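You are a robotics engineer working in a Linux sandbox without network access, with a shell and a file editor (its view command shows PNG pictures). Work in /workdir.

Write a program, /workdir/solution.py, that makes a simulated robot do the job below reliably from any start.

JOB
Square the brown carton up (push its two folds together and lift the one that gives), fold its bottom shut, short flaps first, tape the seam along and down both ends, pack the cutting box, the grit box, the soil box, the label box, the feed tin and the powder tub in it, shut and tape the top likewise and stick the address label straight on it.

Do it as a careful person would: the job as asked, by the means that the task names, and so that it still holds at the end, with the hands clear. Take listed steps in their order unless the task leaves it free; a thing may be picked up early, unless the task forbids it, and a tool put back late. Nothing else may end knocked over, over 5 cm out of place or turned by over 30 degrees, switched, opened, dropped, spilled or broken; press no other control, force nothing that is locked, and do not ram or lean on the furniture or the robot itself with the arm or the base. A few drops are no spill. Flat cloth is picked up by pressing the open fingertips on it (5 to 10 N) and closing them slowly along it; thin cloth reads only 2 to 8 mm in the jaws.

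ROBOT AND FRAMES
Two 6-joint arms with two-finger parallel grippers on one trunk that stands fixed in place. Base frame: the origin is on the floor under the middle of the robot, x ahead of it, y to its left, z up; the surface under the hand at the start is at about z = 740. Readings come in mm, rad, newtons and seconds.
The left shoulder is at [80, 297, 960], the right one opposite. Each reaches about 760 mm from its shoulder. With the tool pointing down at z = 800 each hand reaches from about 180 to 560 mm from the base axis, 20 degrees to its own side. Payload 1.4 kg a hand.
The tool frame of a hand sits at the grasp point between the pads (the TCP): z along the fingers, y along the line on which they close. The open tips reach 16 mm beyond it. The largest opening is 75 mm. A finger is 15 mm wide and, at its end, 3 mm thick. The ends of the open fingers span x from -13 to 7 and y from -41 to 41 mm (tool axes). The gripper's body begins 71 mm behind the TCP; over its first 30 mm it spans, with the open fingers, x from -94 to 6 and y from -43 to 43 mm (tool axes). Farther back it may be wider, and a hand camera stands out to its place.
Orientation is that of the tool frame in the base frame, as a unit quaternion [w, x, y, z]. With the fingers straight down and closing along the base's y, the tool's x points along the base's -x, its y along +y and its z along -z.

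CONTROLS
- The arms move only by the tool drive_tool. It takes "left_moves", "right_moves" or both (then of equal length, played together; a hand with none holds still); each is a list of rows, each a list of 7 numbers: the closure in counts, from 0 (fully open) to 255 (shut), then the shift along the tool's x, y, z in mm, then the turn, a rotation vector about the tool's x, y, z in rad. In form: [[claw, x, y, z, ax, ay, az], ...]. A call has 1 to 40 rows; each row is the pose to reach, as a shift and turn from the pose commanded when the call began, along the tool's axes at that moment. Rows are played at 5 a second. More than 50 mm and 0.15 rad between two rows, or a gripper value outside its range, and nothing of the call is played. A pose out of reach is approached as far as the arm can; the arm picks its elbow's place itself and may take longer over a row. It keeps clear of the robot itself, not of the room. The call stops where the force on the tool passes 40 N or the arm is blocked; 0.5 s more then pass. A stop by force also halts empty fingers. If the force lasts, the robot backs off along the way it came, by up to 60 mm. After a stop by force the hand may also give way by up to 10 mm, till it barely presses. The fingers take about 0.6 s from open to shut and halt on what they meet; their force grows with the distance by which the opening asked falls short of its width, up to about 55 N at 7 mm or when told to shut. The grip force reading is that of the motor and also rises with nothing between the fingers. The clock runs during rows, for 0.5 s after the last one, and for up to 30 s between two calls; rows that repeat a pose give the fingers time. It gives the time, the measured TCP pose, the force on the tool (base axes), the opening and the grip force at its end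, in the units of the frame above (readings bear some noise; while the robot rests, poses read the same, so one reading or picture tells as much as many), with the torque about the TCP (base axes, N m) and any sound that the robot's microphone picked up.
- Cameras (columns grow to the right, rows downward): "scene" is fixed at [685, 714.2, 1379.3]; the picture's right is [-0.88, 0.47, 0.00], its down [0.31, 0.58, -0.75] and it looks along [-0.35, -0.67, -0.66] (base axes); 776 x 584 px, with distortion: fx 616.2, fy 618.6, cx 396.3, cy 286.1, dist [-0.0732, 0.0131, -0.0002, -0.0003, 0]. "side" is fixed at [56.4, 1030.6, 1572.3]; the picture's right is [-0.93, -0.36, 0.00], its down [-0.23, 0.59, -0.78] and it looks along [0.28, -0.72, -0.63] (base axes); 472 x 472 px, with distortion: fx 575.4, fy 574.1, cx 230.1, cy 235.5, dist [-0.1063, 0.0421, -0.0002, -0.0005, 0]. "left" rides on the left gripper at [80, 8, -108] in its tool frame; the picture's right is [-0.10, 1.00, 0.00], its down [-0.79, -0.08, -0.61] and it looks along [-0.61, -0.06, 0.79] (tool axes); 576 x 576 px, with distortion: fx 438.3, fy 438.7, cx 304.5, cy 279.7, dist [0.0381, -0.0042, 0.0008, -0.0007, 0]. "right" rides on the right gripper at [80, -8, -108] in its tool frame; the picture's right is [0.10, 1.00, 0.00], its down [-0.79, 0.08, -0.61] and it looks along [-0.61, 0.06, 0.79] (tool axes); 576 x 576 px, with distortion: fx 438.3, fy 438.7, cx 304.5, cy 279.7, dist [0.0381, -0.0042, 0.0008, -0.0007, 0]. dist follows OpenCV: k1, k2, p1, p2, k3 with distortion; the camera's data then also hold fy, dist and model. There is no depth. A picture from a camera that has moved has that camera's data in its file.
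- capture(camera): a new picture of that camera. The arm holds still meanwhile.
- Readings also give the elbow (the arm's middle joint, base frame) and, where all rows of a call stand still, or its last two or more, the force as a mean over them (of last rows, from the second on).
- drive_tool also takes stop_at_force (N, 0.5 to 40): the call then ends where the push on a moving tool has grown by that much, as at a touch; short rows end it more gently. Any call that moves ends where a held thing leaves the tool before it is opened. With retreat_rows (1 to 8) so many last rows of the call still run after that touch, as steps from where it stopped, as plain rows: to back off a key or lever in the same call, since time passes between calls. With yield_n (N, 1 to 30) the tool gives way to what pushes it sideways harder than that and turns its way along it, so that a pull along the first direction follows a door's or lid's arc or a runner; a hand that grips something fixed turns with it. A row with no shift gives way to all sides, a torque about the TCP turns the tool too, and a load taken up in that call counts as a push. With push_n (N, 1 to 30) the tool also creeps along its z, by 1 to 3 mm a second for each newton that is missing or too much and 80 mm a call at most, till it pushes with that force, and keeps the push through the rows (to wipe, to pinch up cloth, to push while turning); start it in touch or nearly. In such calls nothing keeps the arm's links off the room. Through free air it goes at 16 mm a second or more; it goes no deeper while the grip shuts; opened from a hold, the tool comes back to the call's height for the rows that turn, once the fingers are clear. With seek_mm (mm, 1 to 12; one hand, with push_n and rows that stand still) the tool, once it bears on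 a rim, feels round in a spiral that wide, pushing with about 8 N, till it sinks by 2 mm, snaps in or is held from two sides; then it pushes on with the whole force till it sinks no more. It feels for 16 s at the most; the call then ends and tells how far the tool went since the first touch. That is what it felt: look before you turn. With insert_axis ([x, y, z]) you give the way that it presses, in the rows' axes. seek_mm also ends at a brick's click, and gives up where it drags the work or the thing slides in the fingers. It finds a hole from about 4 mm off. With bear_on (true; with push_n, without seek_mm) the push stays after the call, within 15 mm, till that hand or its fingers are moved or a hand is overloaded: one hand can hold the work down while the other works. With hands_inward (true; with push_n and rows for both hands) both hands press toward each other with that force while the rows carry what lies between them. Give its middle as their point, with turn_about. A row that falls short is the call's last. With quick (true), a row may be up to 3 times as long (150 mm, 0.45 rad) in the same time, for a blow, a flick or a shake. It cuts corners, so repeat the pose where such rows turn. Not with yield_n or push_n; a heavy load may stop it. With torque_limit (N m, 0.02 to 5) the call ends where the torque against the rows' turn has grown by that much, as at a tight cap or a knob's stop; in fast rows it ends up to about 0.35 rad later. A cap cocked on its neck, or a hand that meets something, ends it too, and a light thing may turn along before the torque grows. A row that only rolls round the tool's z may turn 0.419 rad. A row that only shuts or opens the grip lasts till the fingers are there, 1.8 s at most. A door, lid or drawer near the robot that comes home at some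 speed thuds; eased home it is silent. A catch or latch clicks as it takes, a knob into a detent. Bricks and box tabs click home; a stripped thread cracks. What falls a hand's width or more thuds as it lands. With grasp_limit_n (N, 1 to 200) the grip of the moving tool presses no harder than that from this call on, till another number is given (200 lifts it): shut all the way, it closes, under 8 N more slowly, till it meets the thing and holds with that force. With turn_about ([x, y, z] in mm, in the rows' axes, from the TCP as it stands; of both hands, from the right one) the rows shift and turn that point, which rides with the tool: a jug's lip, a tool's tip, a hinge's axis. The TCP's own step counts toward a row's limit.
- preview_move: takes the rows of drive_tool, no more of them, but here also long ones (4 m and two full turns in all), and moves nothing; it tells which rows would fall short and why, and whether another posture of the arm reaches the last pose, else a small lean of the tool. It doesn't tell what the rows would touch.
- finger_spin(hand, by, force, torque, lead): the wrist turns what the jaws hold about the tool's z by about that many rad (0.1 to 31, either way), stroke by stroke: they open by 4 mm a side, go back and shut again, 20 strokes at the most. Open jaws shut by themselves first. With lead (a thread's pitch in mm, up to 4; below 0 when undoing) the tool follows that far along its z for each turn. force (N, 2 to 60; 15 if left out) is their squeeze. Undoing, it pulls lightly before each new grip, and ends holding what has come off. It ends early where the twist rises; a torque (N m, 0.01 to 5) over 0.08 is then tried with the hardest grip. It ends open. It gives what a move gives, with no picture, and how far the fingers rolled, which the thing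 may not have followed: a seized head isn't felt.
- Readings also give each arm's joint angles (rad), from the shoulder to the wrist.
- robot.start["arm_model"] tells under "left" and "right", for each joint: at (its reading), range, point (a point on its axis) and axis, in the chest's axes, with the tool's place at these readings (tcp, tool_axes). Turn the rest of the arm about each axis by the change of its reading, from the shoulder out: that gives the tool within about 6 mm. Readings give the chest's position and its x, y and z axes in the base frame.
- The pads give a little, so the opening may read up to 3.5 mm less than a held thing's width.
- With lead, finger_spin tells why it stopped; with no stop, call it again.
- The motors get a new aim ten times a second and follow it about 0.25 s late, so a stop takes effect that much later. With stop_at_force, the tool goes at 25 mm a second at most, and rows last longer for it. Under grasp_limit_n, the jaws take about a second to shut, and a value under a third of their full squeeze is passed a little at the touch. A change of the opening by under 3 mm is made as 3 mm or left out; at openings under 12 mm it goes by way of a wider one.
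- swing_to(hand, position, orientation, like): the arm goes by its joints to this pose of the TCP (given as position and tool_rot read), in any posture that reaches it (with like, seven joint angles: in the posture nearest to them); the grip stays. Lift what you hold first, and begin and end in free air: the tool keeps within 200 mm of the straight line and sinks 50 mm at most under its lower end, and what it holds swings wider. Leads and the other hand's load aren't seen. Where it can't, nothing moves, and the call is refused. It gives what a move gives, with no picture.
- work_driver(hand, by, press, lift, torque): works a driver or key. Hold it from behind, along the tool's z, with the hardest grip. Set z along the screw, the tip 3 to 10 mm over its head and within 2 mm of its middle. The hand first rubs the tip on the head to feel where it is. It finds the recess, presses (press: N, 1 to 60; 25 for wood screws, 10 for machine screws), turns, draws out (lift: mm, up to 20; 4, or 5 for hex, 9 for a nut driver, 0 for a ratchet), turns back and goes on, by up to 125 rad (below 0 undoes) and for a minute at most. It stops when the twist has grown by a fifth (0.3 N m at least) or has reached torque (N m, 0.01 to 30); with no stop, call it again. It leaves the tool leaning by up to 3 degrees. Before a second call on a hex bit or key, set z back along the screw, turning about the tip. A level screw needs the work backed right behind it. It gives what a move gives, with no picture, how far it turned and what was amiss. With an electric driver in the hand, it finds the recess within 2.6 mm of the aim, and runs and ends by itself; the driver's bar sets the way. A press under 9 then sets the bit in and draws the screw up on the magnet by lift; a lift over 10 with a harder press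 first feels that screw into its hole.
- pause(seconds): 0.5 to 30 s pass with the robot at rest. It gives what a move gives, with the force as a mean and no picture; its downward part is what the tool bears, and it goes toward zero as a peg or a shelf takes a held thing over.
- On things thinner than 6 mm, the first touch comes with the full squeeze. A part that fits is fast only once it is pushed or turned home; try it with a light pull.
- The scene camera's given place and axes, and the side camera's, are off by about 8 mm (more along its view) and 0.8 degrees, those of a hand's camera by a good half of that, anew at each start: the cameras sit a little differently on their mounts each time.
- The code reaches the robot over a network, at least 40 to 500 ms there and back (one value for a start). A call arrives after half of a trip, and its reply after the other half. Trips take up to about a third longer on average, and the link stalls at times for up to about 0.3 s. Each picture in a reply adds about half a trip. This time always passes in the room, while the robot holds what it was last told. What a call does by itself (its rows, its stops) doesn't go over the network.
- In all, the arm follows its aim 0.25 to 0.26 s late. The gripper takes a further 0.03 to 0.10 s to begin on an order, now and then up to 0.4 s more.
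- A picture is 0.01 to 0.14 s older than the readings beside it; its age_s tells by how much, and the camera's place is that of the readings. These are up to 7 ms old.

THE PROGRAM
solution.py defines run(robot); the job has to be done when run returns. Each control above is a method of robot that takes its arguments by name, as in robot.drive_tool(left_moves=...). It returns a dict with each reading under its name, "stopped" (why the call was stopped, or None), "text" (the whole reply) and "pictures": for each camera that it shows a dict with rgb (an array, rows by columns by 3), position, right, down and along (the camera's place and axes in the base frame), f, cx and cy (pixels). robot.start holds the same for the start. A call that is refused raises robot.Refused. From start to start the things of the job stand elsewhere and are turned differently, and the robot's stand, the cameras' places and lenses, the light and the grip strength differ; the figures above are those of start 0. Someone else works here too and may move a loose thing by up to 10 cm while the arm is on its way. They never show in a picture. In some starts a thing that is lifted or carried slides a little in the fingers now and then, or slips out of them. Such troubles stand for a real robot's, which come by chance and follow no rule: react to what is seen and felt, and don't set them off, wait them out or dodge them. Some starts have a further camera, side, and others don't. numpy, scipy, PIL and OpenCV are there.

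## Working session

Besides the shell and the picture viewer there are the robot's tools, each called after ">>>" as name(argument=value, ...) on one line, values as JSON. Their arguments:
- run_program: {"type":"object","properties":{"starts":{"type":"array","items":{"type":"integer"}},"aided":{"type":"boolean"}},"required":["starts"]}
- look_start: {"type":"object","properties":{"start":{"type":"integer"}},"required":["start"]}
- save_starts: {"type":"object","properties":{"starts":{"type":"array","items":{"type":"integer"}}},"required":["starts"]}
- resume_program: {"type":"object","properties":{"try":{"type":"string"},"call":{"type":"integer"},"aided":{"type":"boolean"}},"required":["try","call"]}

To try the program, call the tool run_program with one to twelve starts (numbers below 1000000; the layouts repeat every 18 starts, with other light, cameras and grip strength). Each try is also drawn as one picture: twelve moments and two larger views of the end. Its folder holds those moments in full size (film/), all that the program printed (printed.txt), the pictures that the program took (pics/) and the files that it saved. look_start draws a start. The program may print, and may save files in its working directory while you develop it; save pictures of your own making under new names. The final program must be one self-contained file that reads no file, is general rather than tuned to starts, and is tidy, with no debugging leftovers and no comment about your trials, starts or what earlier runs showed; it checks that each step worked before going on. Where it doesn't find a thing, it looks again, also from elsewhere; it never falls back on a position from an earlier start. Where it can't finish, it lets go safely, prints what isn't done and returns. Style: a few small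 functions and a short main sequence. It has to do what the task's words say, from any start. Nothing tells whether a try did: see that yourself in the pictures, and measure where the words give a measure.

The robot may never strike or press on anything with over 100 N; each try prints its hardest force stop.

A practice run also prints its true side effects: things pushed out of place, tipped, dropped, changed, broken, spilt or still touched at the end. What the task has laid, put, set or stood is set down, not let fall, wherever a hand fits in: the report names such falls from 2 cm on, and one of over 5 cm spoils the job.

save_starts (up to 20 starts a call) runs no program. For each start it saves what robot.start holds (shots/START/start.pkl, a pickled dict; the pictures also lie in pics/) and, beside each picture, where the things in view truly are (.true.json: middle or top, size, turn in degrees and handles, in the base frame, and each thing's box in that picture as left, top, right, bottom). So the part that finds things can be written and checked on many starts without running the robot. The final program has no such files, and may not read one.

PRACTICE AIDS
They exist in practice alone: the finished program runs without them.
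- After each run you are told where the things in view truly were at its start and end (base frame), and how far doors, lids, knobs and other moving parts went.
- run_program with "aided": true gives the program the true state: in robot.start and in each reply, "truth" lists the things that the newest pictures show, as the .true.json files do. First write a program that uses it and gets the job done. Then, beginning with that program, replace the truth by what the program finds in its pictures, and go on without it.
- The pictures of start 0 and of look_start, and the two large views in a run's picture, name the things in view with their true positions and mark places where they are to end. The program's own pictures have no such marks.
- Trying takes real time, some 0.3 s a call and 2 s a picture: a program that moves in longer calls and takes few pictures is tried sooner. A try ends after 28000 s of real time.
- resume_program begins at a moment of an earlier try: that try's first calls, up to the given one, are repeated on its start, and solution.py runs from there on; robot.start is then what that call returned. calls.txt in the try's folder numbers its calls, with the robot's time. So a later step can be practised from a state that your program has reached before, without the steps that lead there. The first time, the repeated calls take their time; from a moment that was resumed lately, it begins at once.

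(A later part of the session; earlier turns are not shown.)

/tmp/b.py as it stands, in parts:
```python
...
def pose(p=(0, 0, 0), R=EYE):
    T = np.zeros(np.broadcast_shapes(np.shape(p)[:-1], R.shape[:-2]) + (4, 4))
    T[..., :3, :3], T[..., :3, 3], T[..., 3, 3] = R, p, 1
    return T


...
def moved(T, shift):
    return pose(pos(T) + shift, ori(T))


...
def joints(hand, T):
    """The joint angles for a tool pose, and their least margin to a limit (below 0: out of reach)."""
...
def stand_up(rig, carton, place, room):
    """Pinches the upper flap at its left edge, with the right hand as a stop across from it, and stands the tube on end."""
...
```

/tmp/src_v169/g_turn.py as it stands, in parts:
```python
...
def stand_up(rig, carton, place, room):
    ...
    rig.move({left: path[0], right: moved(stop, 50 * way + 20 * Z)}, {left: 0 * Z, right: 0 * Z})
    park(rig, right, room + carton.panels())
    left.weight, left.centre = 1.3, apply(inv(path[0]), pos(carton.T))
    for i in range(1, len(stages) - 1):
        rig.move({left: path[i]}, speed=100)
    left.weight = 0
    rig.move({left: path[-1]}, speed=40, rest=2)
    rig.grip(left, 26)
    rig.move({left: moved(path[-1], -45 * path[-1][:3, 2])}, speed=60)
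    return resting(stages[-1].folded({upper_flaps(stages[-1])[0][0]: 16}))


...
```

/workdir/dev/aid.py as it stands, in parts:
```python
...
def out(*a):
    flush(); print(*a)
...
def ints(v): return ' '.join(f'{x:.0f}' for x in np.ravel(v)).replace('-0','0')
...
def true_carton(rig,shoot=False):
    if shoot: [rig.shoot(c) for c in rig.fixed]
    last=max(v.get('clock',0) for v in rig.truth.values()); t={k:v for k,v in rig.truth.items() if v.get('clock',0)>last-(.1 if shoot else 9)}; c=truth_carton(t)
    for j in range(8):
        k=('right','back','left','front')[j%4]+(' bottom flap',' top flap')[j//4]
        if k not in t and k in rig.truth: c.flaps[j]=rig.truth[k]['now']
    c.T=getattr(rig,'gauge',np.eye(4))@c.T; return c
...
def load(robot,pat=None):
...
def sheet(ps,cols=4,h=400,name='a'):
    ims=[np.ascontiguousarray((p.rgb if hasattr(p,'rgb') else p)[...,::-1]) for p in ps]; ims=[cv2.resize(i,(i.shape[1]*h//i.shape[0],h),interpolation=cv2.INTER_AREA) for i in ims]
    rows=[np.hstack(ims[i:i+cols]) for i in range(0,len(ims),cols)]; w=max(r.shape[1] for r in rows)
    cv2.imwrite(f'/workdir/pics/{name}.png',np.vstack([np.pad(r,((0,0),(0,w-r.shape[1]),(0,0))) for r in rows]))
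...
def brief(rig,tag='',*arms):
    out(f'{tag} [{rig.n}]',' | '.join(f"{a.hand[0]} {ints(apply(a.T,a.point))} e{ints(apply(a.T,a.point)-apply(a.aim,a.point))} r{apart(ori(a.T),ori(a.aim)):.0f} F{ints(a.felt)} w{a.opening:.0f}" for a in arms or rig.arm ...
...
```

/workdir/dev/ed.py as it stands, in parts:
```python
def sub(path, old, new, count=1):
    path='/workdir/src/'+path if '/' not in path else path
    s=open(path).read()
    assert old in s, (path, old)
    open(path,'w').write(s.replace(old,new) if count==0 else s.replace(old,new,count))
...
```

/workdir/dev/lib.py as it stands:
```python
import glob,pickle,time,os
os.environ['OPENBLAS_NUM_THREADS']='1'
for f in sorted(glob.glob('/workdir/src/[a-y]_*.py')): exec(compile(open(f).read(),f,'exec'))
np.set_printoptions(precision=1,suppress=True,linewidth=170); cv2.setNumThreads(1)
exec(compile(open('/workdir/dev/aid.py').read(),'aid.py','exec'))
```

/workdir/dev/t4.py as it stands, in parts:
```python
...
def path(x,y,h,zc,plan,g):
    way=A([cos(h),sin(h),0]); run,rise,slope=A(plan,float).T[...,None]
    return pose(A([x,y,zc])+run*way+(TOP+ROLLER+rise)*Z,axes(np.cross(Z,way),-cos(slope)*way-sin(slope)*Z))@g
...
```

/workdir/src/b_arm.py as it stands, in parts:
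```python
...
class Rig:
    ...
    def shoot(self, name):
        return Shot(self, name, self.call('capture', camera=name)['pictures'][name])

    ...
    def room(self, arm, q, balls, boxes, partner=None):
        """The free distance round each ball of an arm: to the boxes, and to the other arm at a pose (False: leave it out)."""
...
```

```bash
cd /workdir; sed -n 150,200p dev/aid.py; cat > dev/exp.py <<'E'
from lib import *
def run(robot):
    rig,scene,i=load(robot); ps=[]
    _move=Rig.move
    def move(s,paths,*a,**k):
        r=_move(s,paths,*a,**k)
        if s.left.width<1 or len(ps):
            ps.append(s.shoot('scene')); t=true_carton(s); brief(s,str(r),s.left); out('   ',ints(pos(t.T)),ints(t.T[:3,0]*100),'|',ints(t.T[:3,2]*100),ints(t.corner),ints(t.flaps), 'grasp',s.last.get('left_grasp_force'))
        return r
    Rig.move=move
    try: stand_up(rig, scene.carton, scene.spot @ pose(14 * Y), scene.room())
    finally: sheet([p.rgb[80:500,120:620] for p in ps],5,250)
E
rm -f dev/log*
```

```text
            pick=lambda d,sh:d and {a:(v if i is None else np.broadcast_to(v,(n,)+sh)[i]) for a,v in d.items()}
            r=_move(s,pick(paths,(4,4)),pick(forces,(3,)),widths=pick(widths,()),**k)
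            t=true_carton(s,True); [snap(s,c) for c in cams]
            brief(s,f'{ints(pos(t.T))} h{heading(t.T[:3,0])%180:.0f} k{t.corner:.0f}'+(f' f[{ints(t.flaps[:4] if t.T[2,2]>0 else t.flaps[4:])}]' if abs(t.T[2,2])>.5 else ''),*paths)
            if r: return r
    Rig.move=move
def gun_state(rig,tag=''):
    rig.shoot('scene'); t=rig.truth['green tape gun']; G=inv(rig.right.T@inv(rig.right.hold))@rig.gauge
    c,h=apply(G,t['centre']),apply(G,t['handles'][0]); out(f'  {tag} @{rig.n} t{rig.clock:.0f} gun {ints(c)} handle {ints(h)} droop {np.degrees(np.arctan2(h[2]-c[2],c[0]-h[0])):.1f} tilt {t.get("tilt")} w{rig.right.opening:.1f} f{rig.last.get("right_grasp_force")}'+('' if t['n']==rig.n else ' old'))
def held_trace():
    """after each move with a load: where the thing truly is in the hand"""
    _move=Rig.move; import lib; _grasp=lib.grasp
    def grasp(rig,scene,arm,name,*a): LOG.held=name; return _grasp(rig,scene,arm,name,*a)
    lib.grasp=grasp
    def move(s,paths,*a,**k):
        arms=[x for x in paths if x.load and LOG.held!=GUN]
        try: return _move(s,paths,*a,**k)
        finally:
            for arm in arms:
                s.shoot(arm.hand); t=s.truth.get(LOG.held); G=arm.T@inv(arm.hold)
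                LOG.line.append(f"{{{s.n} z{G[2,3]-740:.0f} w{arm.opening:.0f} "+(f"{ints(apply(inv(G)@s.gauge,t['centre']))} t{t.get('tilt',0):.0f}/{angle(G[:3,2],Z):.0f}" if t and t['n']==s.n else '?')+'}')
    Rig.move=move
_route=Rig.route
def route(s,arm,start,goal,boxes,partner=None):
    path,cost=_route(s,arm,start,goal,boxes,partner)
    if partner is None and cost>12: note('cost','route'+arm.hand[0],cost)
    if cost>30 and partner is None and s.robot is not None and hasattr(s,'tag'):
        d={k:v for k,v in vars(s).items() if k not in('robot','last','shots','truth')}
        pickle.dump((d,arm.hand,start,goal,boxes,cost),open(f'/workdir/dev/routes/{s.tag}_{s.n}_{arm.hand}_{cost:.0f}.pkl','wb'))
    return path,cost
Rig.route=route
def load_route(f):
    d,hand,start,goal,boxes,cost=pickle.load(open(f,'rb')); rig=Rig.__new__(Rig); rig.__dict__.update(d); rig.robot=None; rig.errors={n:rig.error[k] for n,k in SLOTS.items()}
    for a in rig.arms: a.error=rig.errors[a.hand]
    return rig,getattr(rig,hand),start,goal,boxes
```

>>> resume_program(try="171_start88", call=139, aided=true)

```text
start 88: the program ran to its end; ended at 306 s after 26 calls; force stops 0; side effects: pk carton back bottom is still touched; pk carton left bottom is still touched; picture: runs/172_start88/film.png
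truly, at the start (base frame, mm): brown carton middle [407.0, -55.0, 742.0], turned -95.0 degrees; cutting box middle [327.0, 344.0, 760.0], turned 97.0 degrees; brown carton inside top [362.0, -52.0, 828.0], turned -95.0 degrees; grit box middle [462.0, 359.0, 759.0], turned -156.0 degrees; soil box middle [606.0, 184.0, 760.0], turned -119.0 degrees; label box middle [333.0, 255.0, 752.0], turned -6.0 degrees; feed tin middle [567.0, 306.0, 759.0], turned 162.0 degrees; powder tub middle [623.0, -40.0, 760.0], turned -163.0 degrees; address label middle [650.0, -260.0, 815.0], turned -90.0 degrees; brown carton front bottom flap middle [313.0, -47.0, 742.0], turned to 0.0 degrees (shut 90.0, open 0.0); brown carton left bottom flap middle [320.0, -13.0, 749.0], turned to 0.0 degrees (shut 90.0, open 0.0); brown carton left wall middle [410.0, -20.0, 749.0], turned to 2.0 degrees (shut 90.0, open 0.0); brown carton back bottom flap middle [299.0, -217.0, 752.0], turned to 0.0 degrees (shut 90.0, open 0.0); brown carton back wall middle [392.0, -225.0, 752.0], turned to 178.0 degrees (shut 90.0, open 0.0); brown carton right bottom flap middle [299.0, -252.0, 745.0], turned to -0.0 degrees (shut 90.0, open 0.0); brown carton right wall middle [389.0, -260.0, 745.0], turned to 2.0 degrees (shut 90.0, open 0.0)
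truly, at the end (base frame, mm): brown carton middle [338.0, -89.0, 876.0], turned -30.0 degrees; cutting box middle [327.0, 344.0, 760.0], turned 97.0 degrees; brown carton inside top [381.0, -13.0, 921.0], turned -30.0 degrees; grit box middle [462.0, 359.0, 759.0], turned -156.0 degrees; soil box middle [606.0, 184.0, 760.0], turned -119.0 degrees; label box middle [333.0, 255.0, 752.0], turned -6.0 degrees; feed tin middle [567.0, 306.0, 759.0], turned 162.0 degrees; powder tub middle [591.0, 24.0, 760.0], turned -143.0 degrees; address label middle [650.0, -260.0, 815.0], turned -90.0 degrees; brown carton left bottom flap middle [292.0, 36.0, 966.0], turned to 10.5 degrees (shut 90.0, open 0.0); brown carton back bottom flap middle [446.0, 49.0, 971.0], turned to -1.7 degrees (shut 90.0, open 0.0); brown carton left wall middle [286.0, 41.0, 877.0], turned to 81.6 degrees (shut 90.0, open 0.0); brown carton back wall middle [445.0, 48.0, 877.0], turned to 98.4 degrees (shut 90.0, open 0.0); brown carton front bottom flap middle [338.0, -88.0, 970.0], turned to 0.7 degrees (shut 90.0, open 0.0); brown carton left top flap middle [286.0, 41.0, 787.0], turned to 0.0 degrees (shut 90.0, open 0.0); brown carton back top flap middle [445.0, 48.0, 783.0], turned to -0.1 degrees (shut 90.0, open 0.0)
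truly, parts that move: brown carton front bottom flap turns from 90 (shut) to 0 (open) degrees: 0 at the start, 0 to 1.1 on the way, 0.7 at the end; brown carton left bottom flap turns from 90 (shut) to 0 (open) degrees: 0 at the start, 0 to 24.9 on the way, 10.5 at the end; brown carton left wall turns from 90 (shut) to 0 (open) degrees: 2 at the start, 2 to 100.5 on the way, 81.6 at the end; brown carton back bottom flap turns from 90 (shut) to 0 (open) degrees: 0 at the start, -2.5 to 1.4 on the way, -1.7 at the end; brown carton back wall turns from 90 (shut) to 0 (open) degrees: 178 at the start, 45 to 178 on the way, 98.4 at the end; brown carton right bottom flap turns from 90 (shut) to 0 (open) degrees: -0 at the start, -0 to 6.2 on the way, 1.2 at the end; brown carton right wall turns from 90 (shut) to 0 (open) degrees: 2 at the start, 2 to 135 on the way, 92.1 at the end; brown carton back top flap turns from 90 (shut) to 0 (open) degrees: 0 at the start, -0.1 to 0 on the way, -0.1 at the end
```

```bash
cd /workdir; cat dev/log*.txt | cut -c1-300
```

```text
=== load 16-6603_2_139_266.60_274.9_275.8.pkl 266.60_275.1_275.8
None [145] l 293 -29 936 e6 -4 21 r5 F1 8 1 w4
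    384 -151 839 -14 -99 -9 | -99 14 -1 92 6 1 25 0 0 0 0 0 grasp None
None [147] l 293 -30 938 e6 -5 23 r5 F-1 0 2 w3
    383 -152 841 -14 -98 -10 | -99 15 -2 92 1 1 25 1 0 0 0 0 grasp None
None [149] l 293 -31 938 e6 -5 23 r5 F0 1 1 w3
    383 -153 842 -15 -98 -10 | -99 15 -2 92 1 1 25 1 0 0 0 0 grasp None
None [151] l 290 -28 956 e3 -3 13 r3 F0 1 -4 w3
    380 -146 848 -13 -98 -16 | -99 13 0 93 1 1 25 1 0 0 0 0 grasp None
None [153] l 308 -22 1028 e1 1 4 r1 F0 0 -5 w3
    367 -130 885 -4 -99 -16 | -91 -3 41 93 1 1 25 1 0 0 0 0 grasp None
None [155] l 341 -2 1065 e1 1 0 r0 F0 -1 -1 w3
    366 -122 915 11 -99 -9 | -66 -14 74 93 1 1 25 1 0 0 0 0 grasp None
None [157] l 369 36 1063 e1 0 2 r0 F0 0 -3 w3
    380 -84 917 40 -91 -6 | -39 -23 89 90 1 -2 11 1 0 0 0 0 grasp None
None [159] l 381 85 1013 e1 -1 0 r0 F-1 -2 0 w3
    379 -69 894 51 -86 -3 | -9 -9 99 89 1 -2 11 1 0 0 0 0 grasp None
None [161] l 383 85 991 e3 -1 7 r1 F1 0 3 w3
    378 -66 880 51 -86 1 | -8 -4 100 83 1 0 11 1 0 0 0 0 grasp None
None [163] l 382 86 988 e2 1 4 r1 F-1 0 2 w26
    374 -71 878 56 -83 1 | -7 -4 100 82 1 -1 11 1 0 0 0 0 grasp None
None [165] l 346 115 989 e-2 0 -3 r1 F2 -1 -1 w26
    378 -22 877 86 -51 0 | 0 0 100 82 1 -2 10 1 0 0 0 0 grasp None
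```

View /workdir/pics/a.png

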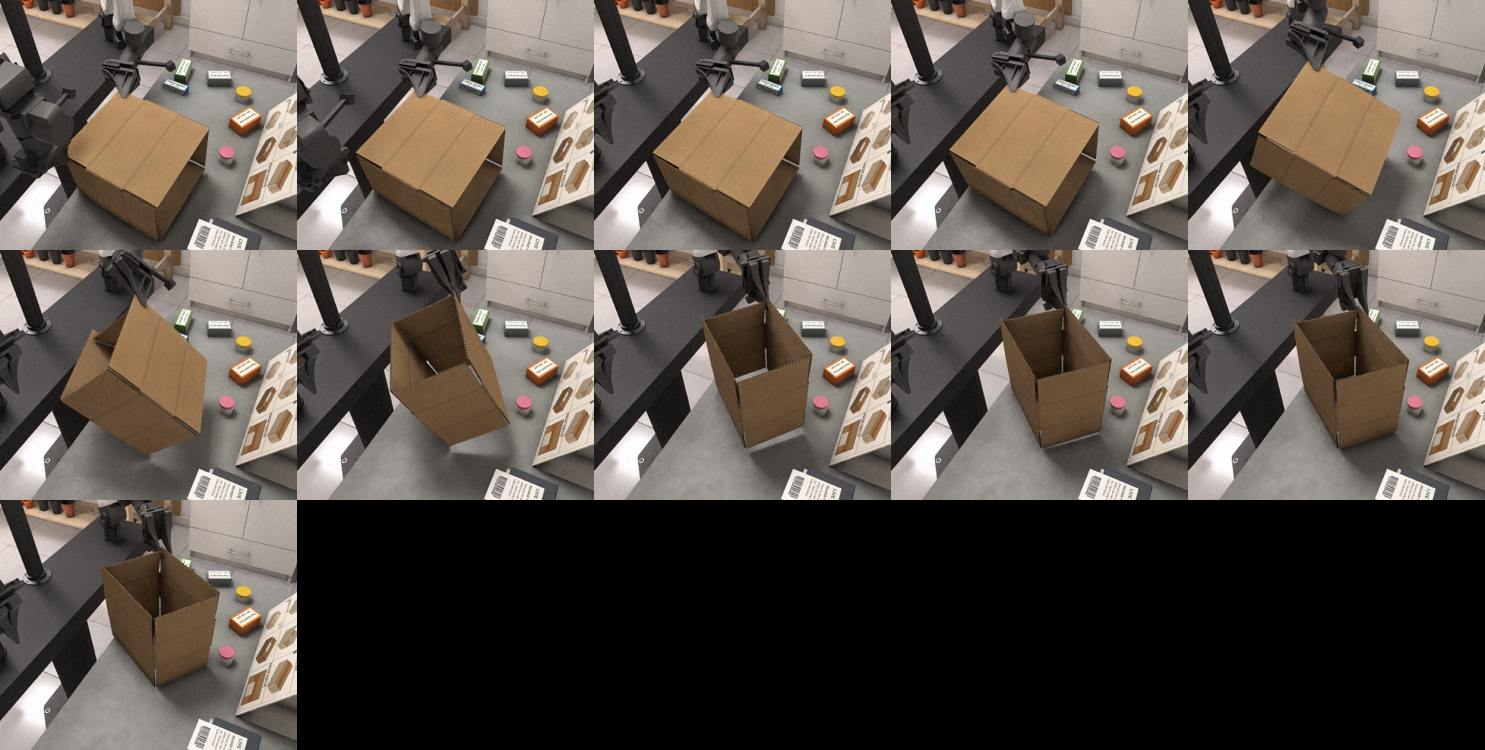

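```bash
cd /workdir; grep -A2 'stand_on_end' /tmp/logs171/*.txt /tmp/logs170/*.txt /tmp/logs168/*.txt /tmp/logs167/*.txt 2>/dev/null| grep -v 'stand_on_end\|^--\|fold_in' | sed 's/.*txt-//' | cut -c1-200
```

```text
    pinch:58 [astray left 0 1 -1 5]
  c159 at 393 -55 h139 k89 f[1 0 15 1 0 0 0 0] | guess -12 15 0 r1 | seen 2 0 0 r0 k0 f[1 0 0 1] q83/3
    pinch:60 [astray left -1 0 -2 10]
  c162 at 384 -64 h139 k90 f[1 1 13 0 0 0 0 0] | guess -13 14 0 r1 | seen 2 0 0 r0 k1 f[4 -1 2 4] q77/3
  c176 at 435 -67 h140 k89 f[1 1 11 1 0 0 0 0] | guess -13 16 0 r2 | seen 2 1 0 r0 k-0 f[0 0 2 2] q81/3
  c199 at 409 -60 h138 k87 f[1 1 11 1 0 0 0 0] | guess -8 10 0 r0 | seen 2 1 0 r0 k1 f[-1 2 2 2] q82/3
  c161 at 346 44 h11 k70 f[0 -1 9 -1 0 0 0 0] | guess 56 -94 20 r168 | seen 2 -11 20 r179 k21 f[12 -7 8 3] q21/3
  c161 at 346 44 h11 k70 f[0 -1 9 -1 0 0 0 0] | guess 56 -94 20 r168 | seen -5 29 20 r132 k22 f[-7 -9 8 3] q23/3
  c137 at 410 -62 h139 k87 f[1 1 12 1 0 0 0 0] | guess -9 11 0 r1 | seen 1 2 0 r0 k1 f[2 0 3 2] q77/3
  c185 at 415 -66 h138 k88 f[1 1 11 1 0 0 0 0] | guess -13 16 0 r0 | seen 3 0 0 r1 k1 f[1 0 1 1] q74/4
  c234 at 423 -64 h139 k89 f[1 1 10 1 0 0 0 0] | guess -12 13 0 r1 | seen 1 0 0 r1 k0 f[2 -1 2 2] q78/4
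    pinch:47
  c145 at 391 -63 h138 k88 f[1 1 16 0 0 0 0 0] | guess -9 13 0 r0 | seen 3 1 0 r0 k1 f[1 0 1 1] q82/4
  c155 at 410 -63 h140 k86 f[1 1 12 1 0 0 0 1] | guess -9 12 0 r2 | seen 2 2 0 r0 k0 f[-1 -1 2 1] q73/4
  c171 at 419 -67 h138 k90 f[1 1 12 1 0 0 0 0] | guess -18 17 0 r0 | seen 1 1 0 r0 k0 f[1 1 1 2] q79/4
    pinch:31
  c162 at 388 -38 h135 k90 f[1 1 13 1 0 0 0 0] | guess -16 19 0 r1 | seen 1 0 0 r0 k-0 f[1 0 1 2] q84/4
  c178 at 398 -62 h138 k87 f[1 1 13 1 0 0 0 0] | guess -6 11 0 r0 | seen 3 -2 0 r1 k1 f[1 -2 0 3] q76/4
    pinch:54
  c188 at 418 -67 h139 k88 f[1 1 12 1 0 0 0 0] | guess -16 17 0 r1 | seen 1 1 0 r0 k0 f[2 0 1 2] q77/4
  c168 at 394 -71 h138 k90 f[1 1 10 1 0 0 0 1] | guess -23 21 0 r0 | seen 2 1 0 r0 k1 f[4 3 2 4] q77/4
  c168 at 414 -62 h139 k88 f[1 1 11 1 0 0 0 1] | guess -12 12 0 r1 | seen 2 -1 0 r0 k1 f[1 0 2 1] q81/4
  c160 at 403 -63 h139 k87 f[1 1 13 1 0 0 0 0] | guess -12 13 0 r1 | seen 0 -3 0 r2 k2 f[2 -3 4 2] q66/4
    pinch:56 [astray left -1 0 -3 5]
  c237 at 414 -60 h138 k87 f[1 1 10 1 0 0 1 1] | guess -13 10 0 r0 | seen 2 0 0 r1 k1 f[1 3 2 2] q75/4
  c151 at 428 -64 h137 k89 f[1 1 9 1 0 0 0 1] | guess -16 13 0 r1 | seen 0 2 0 r0 k0 f[1 -1 2 2] q78/4
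  c144 at 413 -61 h139 k88 f[1 0 10 1 0 0 0 1] | guess -11 10 0 r1 | seen 1 2 0 r0 k1 f[-1 0 2 2] q81/4
  c226 at 407 -62 h139 k87 f[1 1 12 1 0 0 0 0] | guess -5 11 0 r1 | seen 2 0 0 r0 k0 f[0 1 1 1] q74/4
  c153 at 403 -65 h138 k87 f[1 1 12 1 0 0 0 0] | guess -1 14 0 r0 | seen 4 3 0 r1 k1 f[1 0 2 4] q68/4
  c185 at 431 -68 h139 k88 f[1 1 11 1 0 0 0 0] | guess -9 17 0 r1 | seen 2 1 0 r1 k0 f[2 -1 0 3] q78/4
    pinch:64
  c159 at 387 -53 h136 k86 f[1 1 11 1 0 0 0 0] | guess -6 12 0 r2 | seen 1 0 0 r0 k1 f[3 -1 0 2] q75/4
```

```bash
cd /workdir; cat src/e_see.py
```

```text
# ---------------------------------------------------------------- finding things by the outlines of their colours

# Hue, and the range of saturation over which a pixel comes to count as this colour.
TINTS = {'card': (-55, .06, .3), 'tape': (-54, .42, .56), 'gun': (-146, .1, .4), 'soil box': (-46, .25, .65), 'feed tin': (-79, .2, .7),
         'powder tub': (19, .1, .4), 'label box': (139, .1, .35), 'cutting box': (-124, .1, .45)}


@functools.lru_cache(32)
def shades(shot):
    """Each pixel's hue, saturation and brightness, freed of the camera's colour cast, and whether it is hidden."""
    logs = np.log(cv2.GaussianBlur(shot.rgb, (0, 0), .7).astype(np.float32) + 8)
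    tint = logs[..., ::2] - logs[..., 1:2]
    for radius in (.3, .2):
        some = tint[::4, ::4].reshape(-1, 2)
        tint -= np.median(some[norm(some) <= max(radius, np.percentile(norm(some), 5))], axis=0)
    return (*np.float16([heading(tint), norm(tint), logs.mean(2) - 5]), shot.clear() == 0)


@functools.lru_cache(56)
def colour_map(shot, colour):
    """How much each pixel is of a colour, from 0 to 1; for white and grey, its brightness."""
    hue, chroma, light = np.float32(shades(shot)[:3])
    if colour in TINTS:
        middle, low, high = TINTS[colour]
        return np.clip((chroma - low) / (high - low), 0, 1) * np.clip(2 - np.abs(hue - middle) / 11, 0, 1)
    return (light - chroma) / .6 if colour == 'white' else np.where(chroma < .25, light / .6, np.nan)


def outline(colour, T, size, count=3):
    """Points round a rectangle or, for one size, a disc in the xy plane of T, and their outward directions."""
    if len(size) == 1:
        outs = times(turn(Z, np.arange(0, 360, 90 / count)), X)
        points = outs * size[0] / 2
    else:
        outs = np.repeat([X, Y, -X, -Y], count, 0)
        points = (outs + np.tile(np.linspace(-.8, .8, count), 4)[:, None] * np.cross(Z, outs)) * (*size, 0) / 2
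    back = ori(T).swapaxes(-1, -2)
    return colour, points @ back + pos(T)[..., None, :], outs @ back


def contrast(shots, outlines, gap):
    """For each of a batch of models the sum of the colour steps across its outlines, and how many were in view."""
    total = seen = 0
    for colour, points, outs, *only in outlines:
        pairs = np.stack([points - gap * outs, points + gap * outs]).astype(np.float32)
        for shot in only or shots:
            sharp = colour_map(shot, colour)
            soft = cv2.GaussianBlur(sharp, (0, 0), np.clip(.35 * gap * shot.K[0, 0] / norm(points[0, 0] - pos(shot.T)), .5, 8))
            soft[shades(shot)[3]] = np.nan
            pixels = shot.project(pairs).reshape(2 * len(points), -1, 2)
            inner, outer = cv2.remap(soft, pixels, None, cv2.INTER_LINEAR, borderValue=np.nan).reshape(pairs.shape[:-1])
            total, seen = total + np.nansum(np.clip(inner - outer, -1, 1), 1), seen + np.isfinite(inner - outer).sum(1)
    return total, seen


def fit(shots, model, guess, spread, step, gaps=(12, 7, 4, 2.5, 1.6), doubt=np.inf):
    """The numbers within `spread` of a guess for which a model's outlines fit best, and the mean colour step there.

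    `step` is the change of each number that moves the outlines by about 1 mm.
    """
    random, guess, spread, step = np.random.default_rng(0), A(guess, float), A(spread, float), A(step, float)
    count = int(np.clip(np.prod(1 + 1.6 * spread / (gaps[0] * step)), 300, 15000))
    tries = np.vstack([guess, guess + spread * random.uniform(-1, 1, (count, len(guess)))])
    for gap in np.repeat(gaps, 2):
        total, seen = np.hstack([contrast(shots, model(some), gap) for some in np.array_split(tries, len(tries) // 3000 + 1)])
        score = total - ((tries - guess) / doubt) ** 2 @ np.ones(len(guess))
        order, leaders = np.argsort(-score), []
        while len(order) and len(leaders) < gap:
            kin = norm((tries[order] - tries[order[0]]) / step) < 2.5 * gap
            leaders.append(tries[order[kin][:4]].mean(0))
            order = order[~kin]
        best = score.argmax()
        tries = np.repeat(leaders, 400 // len(leaders), 0)
        tries = np.vstack([leaders, tries + .45 * gap * step * (spread > 0) * random.normal(size=tries.shape)])
    return tries[0], total[best] / (seen[best] + 10)


def flat_pose(numbers, height):
    """Level frames from rows of x, y and heading."""
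    return pose(numbers[..., :3] * (1, 1, 0) + height * Z, turn(Z, numbers[..., 2]))


GUN, FEEDER = 'tape gun', 'label feeder'
SIZES = {'powder tub': (43, 43, 40), 'label box': (90, 34, 24), 'feed tin': (51, 51, 38), 'soil box': (90, 54, 40),
         'cutting box': (105, 44, 40), 'grit box': (85, 52, 38), GUN: (307, 125, 58), FEEDER: (142, 120, 75)}
LABEL, LABEL_AT = A([114., 76]), pose((-14, 0, 37.5))


def thing(name, T):
    return Record(name=name, shifts=0, **vars(box(T, SIZES[name])))


def roll_outlines(T, count=3):
    face = T @ pose((37.5, 7.5, 22))
    return [outline('gun', face, (73,), count), outline('card', face, (106,), count)]


def thing_outlines(name, T):
    length, width, height = SIZES[name]
    top = moved(T, height / 2 * Z)
    if name == FEEDER:
        return [outline('white', T @ LABEL_AT, LABEL, 4)]
    if name == GUN:
        return roll_outlines(T) + [outline('gun', T @ pose((-88.5, -17.5, up)), (126, 22), 5) for up in (-13, 13)]
    if length == width:
        return [outline(name, moved(top, -down * Z), (length,)) for down in (0, 10)]
    if name not in TINTS:
        return [outline('grey', top, (length - 8, .78 * width))]
    return [outline('white', top, (length - 8, .78 * width))] + [outline(name, moved(top, -down * Z), (length, width)) for down in (0, height)]


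def fit_thing(shots, name, guess, spread, strict=1.):
    """The thing as it is seen on the table, given how far its x, y and heading may be from a guess; None if it is not seen."""
    length, width, height = SIZES[name]
    numbers, quality = fit(shots, lambda n: thing_outlines(name, flat_pose(n, TABLE + height / 2)),
                           guess, A(spread) * (1, 1, length > width), (1, 1, 140 / length))
    note('thing', name, numbers, quality, shots)  # DEV
    return thing(name, flat_pose(numbers, TABLE + height / 2)) if quality / strict > {GUN: .1, FEEDER: .2}.get(name, .16) else None


def refit(shots, item, shift=115, strict=1.):
    guess = (*pos(item.T)[:2], heading(item.T[:3, 0]))
    return fit_thing(shots, item.name, guess, (shift, shift, {GUN: 180, FEEDER: 45}.get(item.name, 90)), strict)


def carton_edges(carton):
    """Points on the edges of the carton's panels, and their outward directions."""
    parts = [outline('card', b.T @ pose(R=axes(X, Y)), 2 * b.half[1:], 4)[1:] for b in carton.panels()]
    return [np.concatenate(part, -2) for part in zip(*parts)]


def border(shot, carton):
    """Which of the carton's edge points lie on its border in a picture, and the directions straight across the border there."""
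    points, outs = carton_edges(carton)
    normals, covered = np.repeat([b.T[:3, 0] for b in carton.panels()], 16, 0), np.zeros(shot.rgb.shape[:2], np.uint8)
    across = unit(np.cross(np.cross(normals, outs), points - pos(shot.T)))
    across *= np.sign((across * outs).sum(1, keepdims=True))
    for b in carton.panels():
        corners = shot.project(apply(b.T, A(list(itertools.product((-1, 1), repeat=3))) * b.half))
        cv2.fillConvexPoly(covered, cv2.convexHull(np.int32(corners.clip(-5000, 5000))), 1)
    free = ndimage.map_coordinates(covered, shot.project(points + 5 * across).T[::-1], order=0) == 0
    return free, across[free], np.abs((across * normals).sum(1, keepdims=True))[free] * across[free] * CARD / 2


def resting(carton):
    """The carton raised or lowered on to the table."""
    lowest = np.min([b.T[..., 2, 3] - np.abs(b.T[..., 2, :3]) @ b.half for b in carton.panels()], axis=0)
    return carton.but(T=moved(carton.T, (TABLE - lowest)[..., None] * Z))


def fit_carton(shots, cartons, shift=110, swing=30, corner=5, flaps=0, tilt=0):
    """The carton as it is seen, given the states it may be in and how far its place, heading, corner and flaps may differ; or None.

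    With a tilt, one of its long sides may be up on something; it is still given as level.
    """
    def attempt(carton):
        def varied(n):
            T = pose(n[..., :3] * (1, 1, 0), turn(Z, n[..., 2]) @ ori(carton.T) @ turn(X, n[..., 3]))
            return resting(Carton(T, np.maximum(2, n[..., 4]), n[..., 5:]))

        def model(n):
            points = carton_edges(varied(n))[0]
            return [('card', points[:, free] + skin, across, shot) for shot, (free, across, skin) in zip(shots, borders)]
        upper = (np.arange(8) < 4) == (carton.T[2, 2] > 0)
        numbers, shape = np.r_[pos(carton.T)[:2], 0, 0, carton.corner, carton.flaps], np.r_[tilt, corner * (carton.corner > 2), flaps * upper]
        for spread, gaps in ((np.r_[shift, shift, swing, tilt, 0 * shape[1:]], (18, 10)), (np.r_[5 + corner, 5 + corner, 4, shape], (9, 6)),
                             (np.r_[4, 4, 2, shape / 3], (5, 3.5)), (np.r_[2, 2, 1, shape / 6], (3, 2))):
            borders = [border(shot, varied(numbers)) for shot in shots]
            numbers = fit(shots, model, numbers, spread, np.r_[1, 1, .45, .5, .5, [.8] * 8], gaps, np.r_[[np.inf] * 4, shape[1:] + 1])[0]
        total, seen = contrast(shots, model(numbers[None]), 4)
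        return varied(numbers * (np.arange(13) != 3)), total[0] / (seen[0] + 10)
    found, quality = max(map(attempt, cartons), key=lambda result: result[1])
    note('carton', found, cartons[0], quality, shots)  # DEV
    return found if quality > .42 else None


def find_board(points):
    """The sloping board, from the features that lie above the other things."""
    high = points[(points[:, 2] > TABLE + 50) & (points[:, 0] > 450)]
    back = high[:, 0] - (high[:, 2] - 873) * np.tan(np.radians(28))
    on = np.abs(back - np.median(back)) < 20
    if on.sum() < 10:
        raise Failed('the board is not seen')
    slope, at = np.polyfit(high[on, 1], back[on], 1)
    low, top = high[on, 1].min(), high[on, 1].max()
    face = pose((at + slope * (low + top) / 2, (low + top) / 2, 873), turn(Z, -np.degrees(slope)) @ turn(Y, 28.))
    return box(face @ pose(30 * X), (60, max(430, 840 - (top - low)), 304))


class Scene:
    """Where the things are, as last seen."""

    def __init__(self, board):
        self.fixtures, self.things, self.packed, self.carton = [board], {}, [], None
        self.shots = []         # the newest pictures
        self.spot = None        # where the carton is to stand
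        self.home = None        # where the tape gun belongs
        self.handy = None       # where it lies ready for taping

    def room(self, *but):
        return self.fixtures + [item for name, item in self.things.items() if name not in but]

    def boxes(self, *but):
        return self.room(*but) + (self.carton.panels() if self.carton else [])

    def on_table(self, points):
        """How far points lie inside the part of the table that the things' first places show to be there."""
        return np.minimum(points[..., 0] - self.near, self.left - points[..., 1])


def seek(rig, scene, what, target, finder, shots=(), arms=None, distance=480):
    """Looks at a place, and again from elsewhere, until the finder sees its thing in the pictures."""
    found, shots = shots and finder(shots), list(shots)
    scene.shots = shots
    for bearing in (45, -10, 80):
        if found:
            return found
        for arm in rig.arms if arms is None else arms:
            shots.append(look(rig, arm, target, distance, scene.boxes(), -bearing * arm.side))
        shots += [rig.shoot(name) for name in rig.fixed]
        found = finder(shots)
    if not found:
        raise Failed(f'the {what} is not seen')
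    return found


def see_thing(rig, scene, name):
    item = scene.things[name]
    arm, other = rig.arms if item.T[1, 3] > -60 and not rig.left.force.any() else rig.arms[::-1]
    if not other.force.any():
        park(rig, other, scene.boxes())

    def finder(shots):
        return refit(shots, item) or len(shots) > 3 and refit(shots, item, 240, 1.4)
    item.T = seek(rig, scene, name, pos(item.T), finder, arms=[arm], distance=360).T
    return item


def see_carton(rig, scene, expected=None, arms=None, **doubts):
    """Finds the carton anew; the first of the expected states is the likely one."""
    expected = expected or [scene.carton]
    scene.carton = expected[0]

    def finder(shots):
        for more in ({}, {'shift': 230, 'swing': 60}, {'shift': 110, 'tilt': 22}):
            found = fit_carton(shots, expected, **{**doubts, **more})
            if found:
                return found
    scene.carton = seek(rig, scene, 'carton', pos(scene.carton.T), finder, arms=arms)
    return scene.carton


def align_camera(shot, scene):
    """Corrects a fixed camera's place by the outlines of the things, where features have left it off."""
    free, across, skin = border(shot, scene.carton)
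    outlines = [('card', carton_edges(scene.carton)[0][free] + skin, across)]
    outlines += [part for name, item in scene.things.items() for part in thing_outlines(name, item.T)]

    def model(n):
        back = shot.T @ inv(nudge(n)) @ inv(shot.T)
        return [(colour, apply(back[:, None], points), outs) for colour, points, outs in outlines]
    step = np.r_[3, 3, 4, A([1, 1, 3]) / 1200]
    change, quality = fit([shot], model, np.zeros(6), (0, 0, 0, .035, .035, .02), step, (12, 7))
    change, quality = fit([shot], model, change, 3 * step, step, (5, 3.5, 2.5, 2), 4 * step)
    note('align', shot.name, change[:3], 1000 * change[3:], 100 * quality)  # DEV
    if quality > .15:
        shot.error += change
        shot.T = shot.place(shot.error)


def refine_board(shots, board):
    """The board as its outline is seen."""
    face = board.T @ pose(-30 * X) @ pose(R=axes(X, Y))

    def varied(n):
        return pose(pos(face) + n[..., :3] * (1, 1, 0), turn(Z, n[..., 2]) @ ori(face))
    numbers, quality = fit(shots, lambda n: [outline('white', varied(n), (420, 297), 8)], np.zeros(3), (20, 130, 6), (1, 1, .3), (14, 8, 5, 3))
    note('board', numbers, 100 * quality)  # DEV
    return box(varied(numbers) @ pose(R=axes(X, Y).T) @ pose(30 * X), (60, 436, 304)) if quality > .12 else board


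def find_things(rig):
    """Calibrates the arms and cameras and finds everything on the table."""
    shots = survey(rig)
    scene = Scene(find_board(calibrate(rig, shots)))
    for arm in rig.arms:
        arm.aim = arm.T
    regions = {GUN: ((470, -420, 5), (170, 170, 35)), FEEDER: ((690, -260, 0), (180, 200, 40))}
    for name in SIZES:
        guess, spread = regions.get(name, ((480, 200, 0), (320, 300, 90)))
        scene.things[name] = seek(rig, scene, name, A([*guess[:2], TABLE]), lambda s: fit_thing(s, name, guess, spread), shots)
    flat = lying(A([430, 90, TABLE + CARD]), -Y, 2.)
    scene.carton = seek(rig, scene, 'carton', pos(flat.T), lambda s: fit_carton(s, [flat], 190, 35), shots)
    for shot in shots:
        if shot.name in rig.fixed:
            align_camera(shot, scene)
    wall = min(scene.things[GUN].T[1, 3] - 265, -650)       # the table ends at a wall, no nearer than this
    scene.fixtures = [refine_board(shots, *scene.fixtures), box(pose((400, wall - 200, 1100)), (1600, 400, 1200))]
    points = np.vstack([apply(item.T, rim(item.half)) for item in scene.things.values()])
    scene.near, scene.left = min(points[:, 0].min(), scene.carton.T[0, 3] - 120), points[:, 1].max()
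    return scene
```

```bash
cd /workdir/dev; cat > /tmp/e.py <<'E'
from ed import *
sub('g_turn.py',"""    rig.move({left: moved(path[-1], -45 * path[-1][:3, 2])}, speed=60)
""","""    rig.move({left: moved(path[-1], np.outer((25, 70), Z) - np.outer((10, 45), path[-1][:3, 2]))}, speed=60)
""")
E
cat ed.py; PYTHONPATH=. python3 /tmp/e.py; cat > exp.py <<'E'
from lib import *
def run(robot):
    rig,scene,i=load(robot); ps=[]
    _move=Rig.move
    def move(s,paths,*a,**k):
        r=_move(s,paths,*a,**k)
        if s.left.width<1 or len(ps):
            ps.append(s.shoot('scene')); t=true_carton(s); brief(s,str(r),s.left); out('   ',ints(pos(t.T)),ints(t.T[:3,0]*100),'|',ints(t.T[:3,2]*100),ints(t.corner),ints(t.flaps))
        else: brief(s,str(r),*paths); out('   q',ints(np.degrees(joints('left',s.left.read)[0])),'aim',ints(np.degrees(joints('left',s.left.aim)[0])))
        return r
    Rig.move=move
    try: stand_up(rig, scene.carton, scene.spot @ pose(14 * Y), scene.room())
    finally: sheet([p.rgb[80:500,120:620] for p in ps],5,250)
E
rm -f log*
```

```text
def sub(path, old, new, count=1):
    path='/workdir/src/'+path if '/' not in path else path
    s=open(path).read()
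    assert old in s, (path, old)
    open(path,'w').write(s.replace(old,new) if count==0 else s.replace(old,new,count))
def swap(path, first, nxt, new):
    path='/workdir/src/'+path if '/' not in path else path
    s=open(path).read(); a=s.index(first); b=s.index(nxt,a+1) if nxt else len(s)
    open(path,'w').write(s[:a]+new+s[b:])
```

>>> resume_program(try="171_start88", call=139, aided=true)

```text
start 88: the program ran to its end; ended at 309 s after 28 calls; force stops 0; side effects: none; picture: runs/173_start88/film.png
truly, at the start (base frame, mm): brown carton middle [407.0, -55.0, 742.0], turned -95.0 degrees; cutting box middle [327.0, 344.0, 760.0], turned 97.0 degrees; brown carton inside top [362.0, -52.0, 828.0], turned -95.0 degrees; grit box middle [462.0, 359.0, 759.0], turned -156.0 degrees; soil box middle [606.0, 184.0, 760.0], turned -119.0 degrees; label box middle [333.0, 255.0, 752.0], turned -6.0 degrees; feed tin middle [567.0, 306.0, 759.0], turned 162.0 degrees; powder tub middle [623.0, -40.0, 760.0], turned -163.0 degrees; address label middle [650.0, -260.0, 815.0], turned -90.0 degrees; brown carton front bottom flap middle [313.0, -47.0, 742.0], turned to 0.0 degrees (shut 90.0, open 0.0); brown carton left bottom flap middle [320.0, -13.0, 749.0], turned to 0.0 degrees (shut 90.0, open 0.0); brown carton left wall middle [410.0, -20.0, 749.0], turned to 2.0 degrees (shut 90.0, open 0.0); brown carton back bottom flap middle [299.0, -217.0, 752.0], turned to 0.0 degrees (shut 90.0, open 0.0); brown carton back wall middle [392.0, -225.0, 752.0], turned to 178.0 degrees (shut 90.0, open 0.0); brown carton right bottom flap middle [299.0, -252.0, 745.0], turned to -0.0 degrees (shut 90.0, open 0.0); brown carton right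 wall middle [389.0, -260.0, 745.0], turned to 2.0 degrees (shut 90.0, open 0.0)
truly, at the end (base frame, mm): brown carton middle [370.0, -127.0, 876.0], turned -40.0 degrees; cutting box middle [327.0, 344.0, 760.0], turned 97.0 degrees; brown carton inside top [427.0, -61.0, 921.0], turned -40.0 degrees; grit box middle [462.0, 359.0, 759.0], turned -156.0 degrees; soil box middle [606.0, 184.0, 760.0], turned -119.0 degrees; label box middle [333.0, 255.0, 752.0], turned -6.0 degrees; feed tin middle [567.0, 306.0, 759.0], turned 162.0 degrees; powder tub middle [591.0, 24.0, 760.0], turned -143.0 degrees; address label middle [650.0, -260.0, 815.0], turned -90.0 degrees; brown carton left bottom flap middle [341.0, 11.0, 966.0], turned to 10.8 degrees (shut 90.0, open 0.0); brown carton back bottom flap middle [485.0, 2.0, 970.0], turned to 0.7 degrees (shut 90.0, open 0.0); brown carton left wall middle [335.0, 17.0, 876.0], turned to 88.7 degrees (shut 90.0, open 0.0); brown carton back wall middle [486.0, 2.0, 876.0], turned to 91.3 degrees (shut 90.0, open 0.0); brown carton front bottom flap middle [371.0, -127.0, 970.0], turned to 0.7 degrees (shut 90.0, open 0.0); brown carton left top flap middle [335.0, 17.0, 787.0], turned to 0.0 degrees (shut 90.0, open 0.0); brown carton right bottom flap middle [520.0, -141.0, 966.0], turned to 1.1 degrees (shut 90.0, open 0.0)
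truly, parts that move: brown carton front bottom flap turns from 90 (shut) to 0 (open) degrees: 0 at the start, 0 to 0.7 on the way, 0.7 at the end; brown carton left bottom flap turns from 90 (shut) to 0 (open) degrees: 0 at the start, 0 to 24.2 on the way, 10.8 at the end; brown carton left wall turns from 90 (shut) to 0 (open) degrees: 2 at the start, 2 to 92.6 on the way, 88.7 at the end; brown carton back bottom flap turns from 90 (shut) to 0 (open) degrees: 0 at the start, 0 to 1.9 on the way, 0.7 at the end; brown carton back wall turns from 90 (shut) to 0 (open) degrees: 178 at the start, 87.4 to 178 on the way, 91.3 at the end; brown carton right bottom flap turns from 90 (shut) to 0 (open) degrees: -0 at the start, -0 to 6.5 on the way, 1.1 at the end; brown carton right wall turns from 90 (shut) to 0 (open) degrees: 2 at the start, 2 to 91.8 on the way, 91.1 at the end; brown carton back top flap turns from 90 (shut) to 0 (open) degrees: 0 at the start, 0 to 0.1 on the way, -0 at the end
```

```bash
cd /workdir; cat dev/log*.txt | cut -c1-300; grep -n 'LOW\b.*=\|^HIGH\|^FRICTION\|^STIFFNESS\|^GIVE' src/*.py | head
```

```text
=== load 16-6603_2_139_266.60_274.9_275.8.pkl 266.60_275.1_275.8
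None [140] r 256 -296 902 e-2 1 -1 r0 F1 1 1 w0
   q -32 1 84 71 -31 -70 aim -34 1 83 72 -28 -69
None [141] l 291 18 916 e-1 -1 1 r0 F1 2 2 w26
   q -33 15 165 -72 -54 103 aim -34 13 166 -69 -51 105
None [142] l 292 12 916 e1 0 1 r0 F-1 1 1 w26 | r 260 -266 902 e-2 1 -1 r0 F2 -1 0 w0
   q -34 15 164 -72 -52 102 aim -36 14 165 -70 -49 104
None [145] l 290 -24 916 e3 2 1 r1 F-1 7 3 w26 | r 264 -259 904 e2 3 1 r1 F-2 -6 -2 w0
   q -42 18 160 -74 -44 99 aim -44 17 160 -71 -42 101
None [147] l 292 -28 937 e5 -3 22 r5 F0 6 0 w3
    385 -149 840 -13 -99 -9 | -99 14 -1 92 6 2 24 0 0 0 0 0
None [149] l 292 -32 939 e5 -6 24 r6 F0 0 2 w3
    384 -152 842 -14 -98 -11 | -99 14 -1 91 1 2 24 1 0 0 0 0
None [151] l 292 -32 939 e5 -6 24 r6 F0 0 2 w3
    384 -152 842 -14 -98 -11 | -99 14 -2 91 1 2 24 1 0 0 0 0
None [153] l 289 -28 956 e2 -3 13 r3 F1 0 -4 w3
    380 -145 849 -14 -98 -16 | -99 14 0 92 1 1 24 1 0 0 0 0
None [155] l 308 -24 1027 e0 -1 4 r1 F2 1 -3 w3
    369 -134 884 -4 -99 -15 | -91 -2 40 92 1 1 24 1 0 0 0 0
None [157] l 339 -3 1065 e-1 -1 0 r1 F1 0 -3 w3
    367 -122 914 11 -99 -9 | -66 -14 74 92 1 1 24 1 0 0 0 0
None [159] l 369 37 1063 e0 1 1 r0 F3 -2 -2 w3
    379 -90 923 39 -92 -5 | -36 -20 91 93 1 1 24 1 0 0 0 0
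None [161] l 380 85 1015 e0 0 2 r0 F-2 1 0 w3
    382 -75 903 49 -87 -2 | -6 -5 100 93 1 1 24 1 0 0 0 0
None [163] l 382 88 988 e1 2 4 r1 F-1 1 6 w3
    385 -72 881 50 -86 3 | -8 -2 100 93 1 1 24 1 0 0 0 0
None [165] l 382 88 986 e2 2 2 r1 F-1 -1 1 w26
    388 -79 879 51 -86 1 | -7 -3 100 89 1 1 11 1 0 0 0 0
None [167] l 346 115 1063 e-1 0 1 r0 F0 0 -2 w26
    414 -65 876 75 -66 0 | 0 0 100 89 1 1 11 1 0 0 0 0
src/a_geo.py:142:LOW = A([-2.5, -1.536, .3, -1.536, -1.536, -2.059])
src/a_geo.py:143:HIGH = A([2.5, 2.059, 3.054, 1.536, 1.536, 2.059])
src/a_geo.py:144:STIFFNESS = A([80, 80, 80, 10, 10, 10.])                  # of the motors, N m / rad
src/a_geo.py:146:GIVE = FLEX / 2                                           # the same under a load on the tool
src/a_geo.py:147:FRICTION = np.radians([.27, .57, .55, .45, .48, .39])     # how far a joint trails its command
```

```bash
cd /workdir; f=$(grep -l '=== 13' /tmp/logs171/*); sed -n '/6 pack/,$p' $f | cut -c1-900 | head -30; ls dev/states | grep '^13-929'; grep -h -o '\[grip [a-z ]* [0-9]*/[0-9]*\]' /tmp/logs1[67]*/*.txt | sort | uniq -c | sort -k3,4 -k5n
```

```text
6 pack @298
    c314 label:6 [label b 317 e-20 15 -62 q18/1] c342 feedl:5 [feed ti 345 e3 1 0 q29/1] c367 cuttl:8 [cutting 370 e11 -19 1 q30/1] c393 powdl:12 c419 soill:13 [soil bo 422 e3 -1 0 q48/1] [grip soil box 62/54] <429 stopped in row 3 (left hand): the held thing left the tool>
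Trouble: something slipped out of the left hand
    c441 soill:13 [soil bo 444 e2 4 1 q36/1] [grip soil box 61/54] <451 stopped in row 3 (left hand): the held thing left the tool>
Trouble: something slipped out of the left hand
    c463 soill:13 [soil bo 466 e2 4 -1 q44/1] [grip soil box 61/54] <474 thud> <474 stopped in row 13 (left hand): the held thing left the tool>
Trouble: something slipped out of the left hand
  c483 at 424 -36 h139 k92 f[90 90 90 90 0 0 -1 1] | guess 7 8 0 r1 | seen 1 0 0 r0 k0 f[1 2 2 0] q81/3
    gritl>:19 [grit bo 486 e3 2 23 q21/1] [grit bo 489 e-95 41 23 q10/2] [grit bo 492 e-95 41 23 q9/4] [grit bo 492 e48 190 -44 q10/4] [grit bo 495 e-106 55 34 q8/6] [grit bo 495 e48 190 -44 q12/6]
Trouble: the grit box is not seen
    c501 gritl>:19 [grit bo 504 e3 2 23 q20/1] [grit bo 507 e-99 60 -84 q12/2] [grit bo 510 e-94 43 25 q9/4] [grit bo 510 e63 190 -47 q9/4] [grit bo 513 e-105 56 35 q8/6] [grit bo 513 e48 190 -44 q12/6]
Trouble: the grit box is not seen
    c519 gritl>:19 [grit bo 522 e4 1 7 q19/1] [grip grit box 73/52] [grit bo 533 e-101 61 -84 q11/2] [grit bo 536 e-101 61 -85 q7/4] [grit bo 536 e45 191 -44 q10/4] [grit bo 539 e-109 58 -7 q7/6] [grit bo 539 e27 191 -45 q11/6]
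Trouble: the grit box is not seen
FAILED 539 Failed('"pack" keeps failing')
  end @539 sim 1168 real 972 cpu 143 mem 608
13-929_0_67_145.20_242.4_247.5.pkl
13-929_1_115_235.30_502.0_242.3.pkl
13-929_2_156_323.80_316.2_273.0.pkl
13-929_3_177_376.20_258.8_253.9.pkl
13-929_4_196_428.70_273.7_269.2.pkl
13-929_5_263_579.80_324.8_519.5.pkl
13-929_6_298_646.70_307.6_287.8.pkl
      1 [grip feed tin 47/51]
      2 [grip grit box 56/52]
      1 [grip grit box 58/52]
      2 [grip grit box 59/52]
      1 [grip grit box 60/52]
      1 [grip grit box 73/52]
      1 [grip powder tub 39/43]
      6 [grip soil box 61/54]
      5 [grip soil box 62/54]
```

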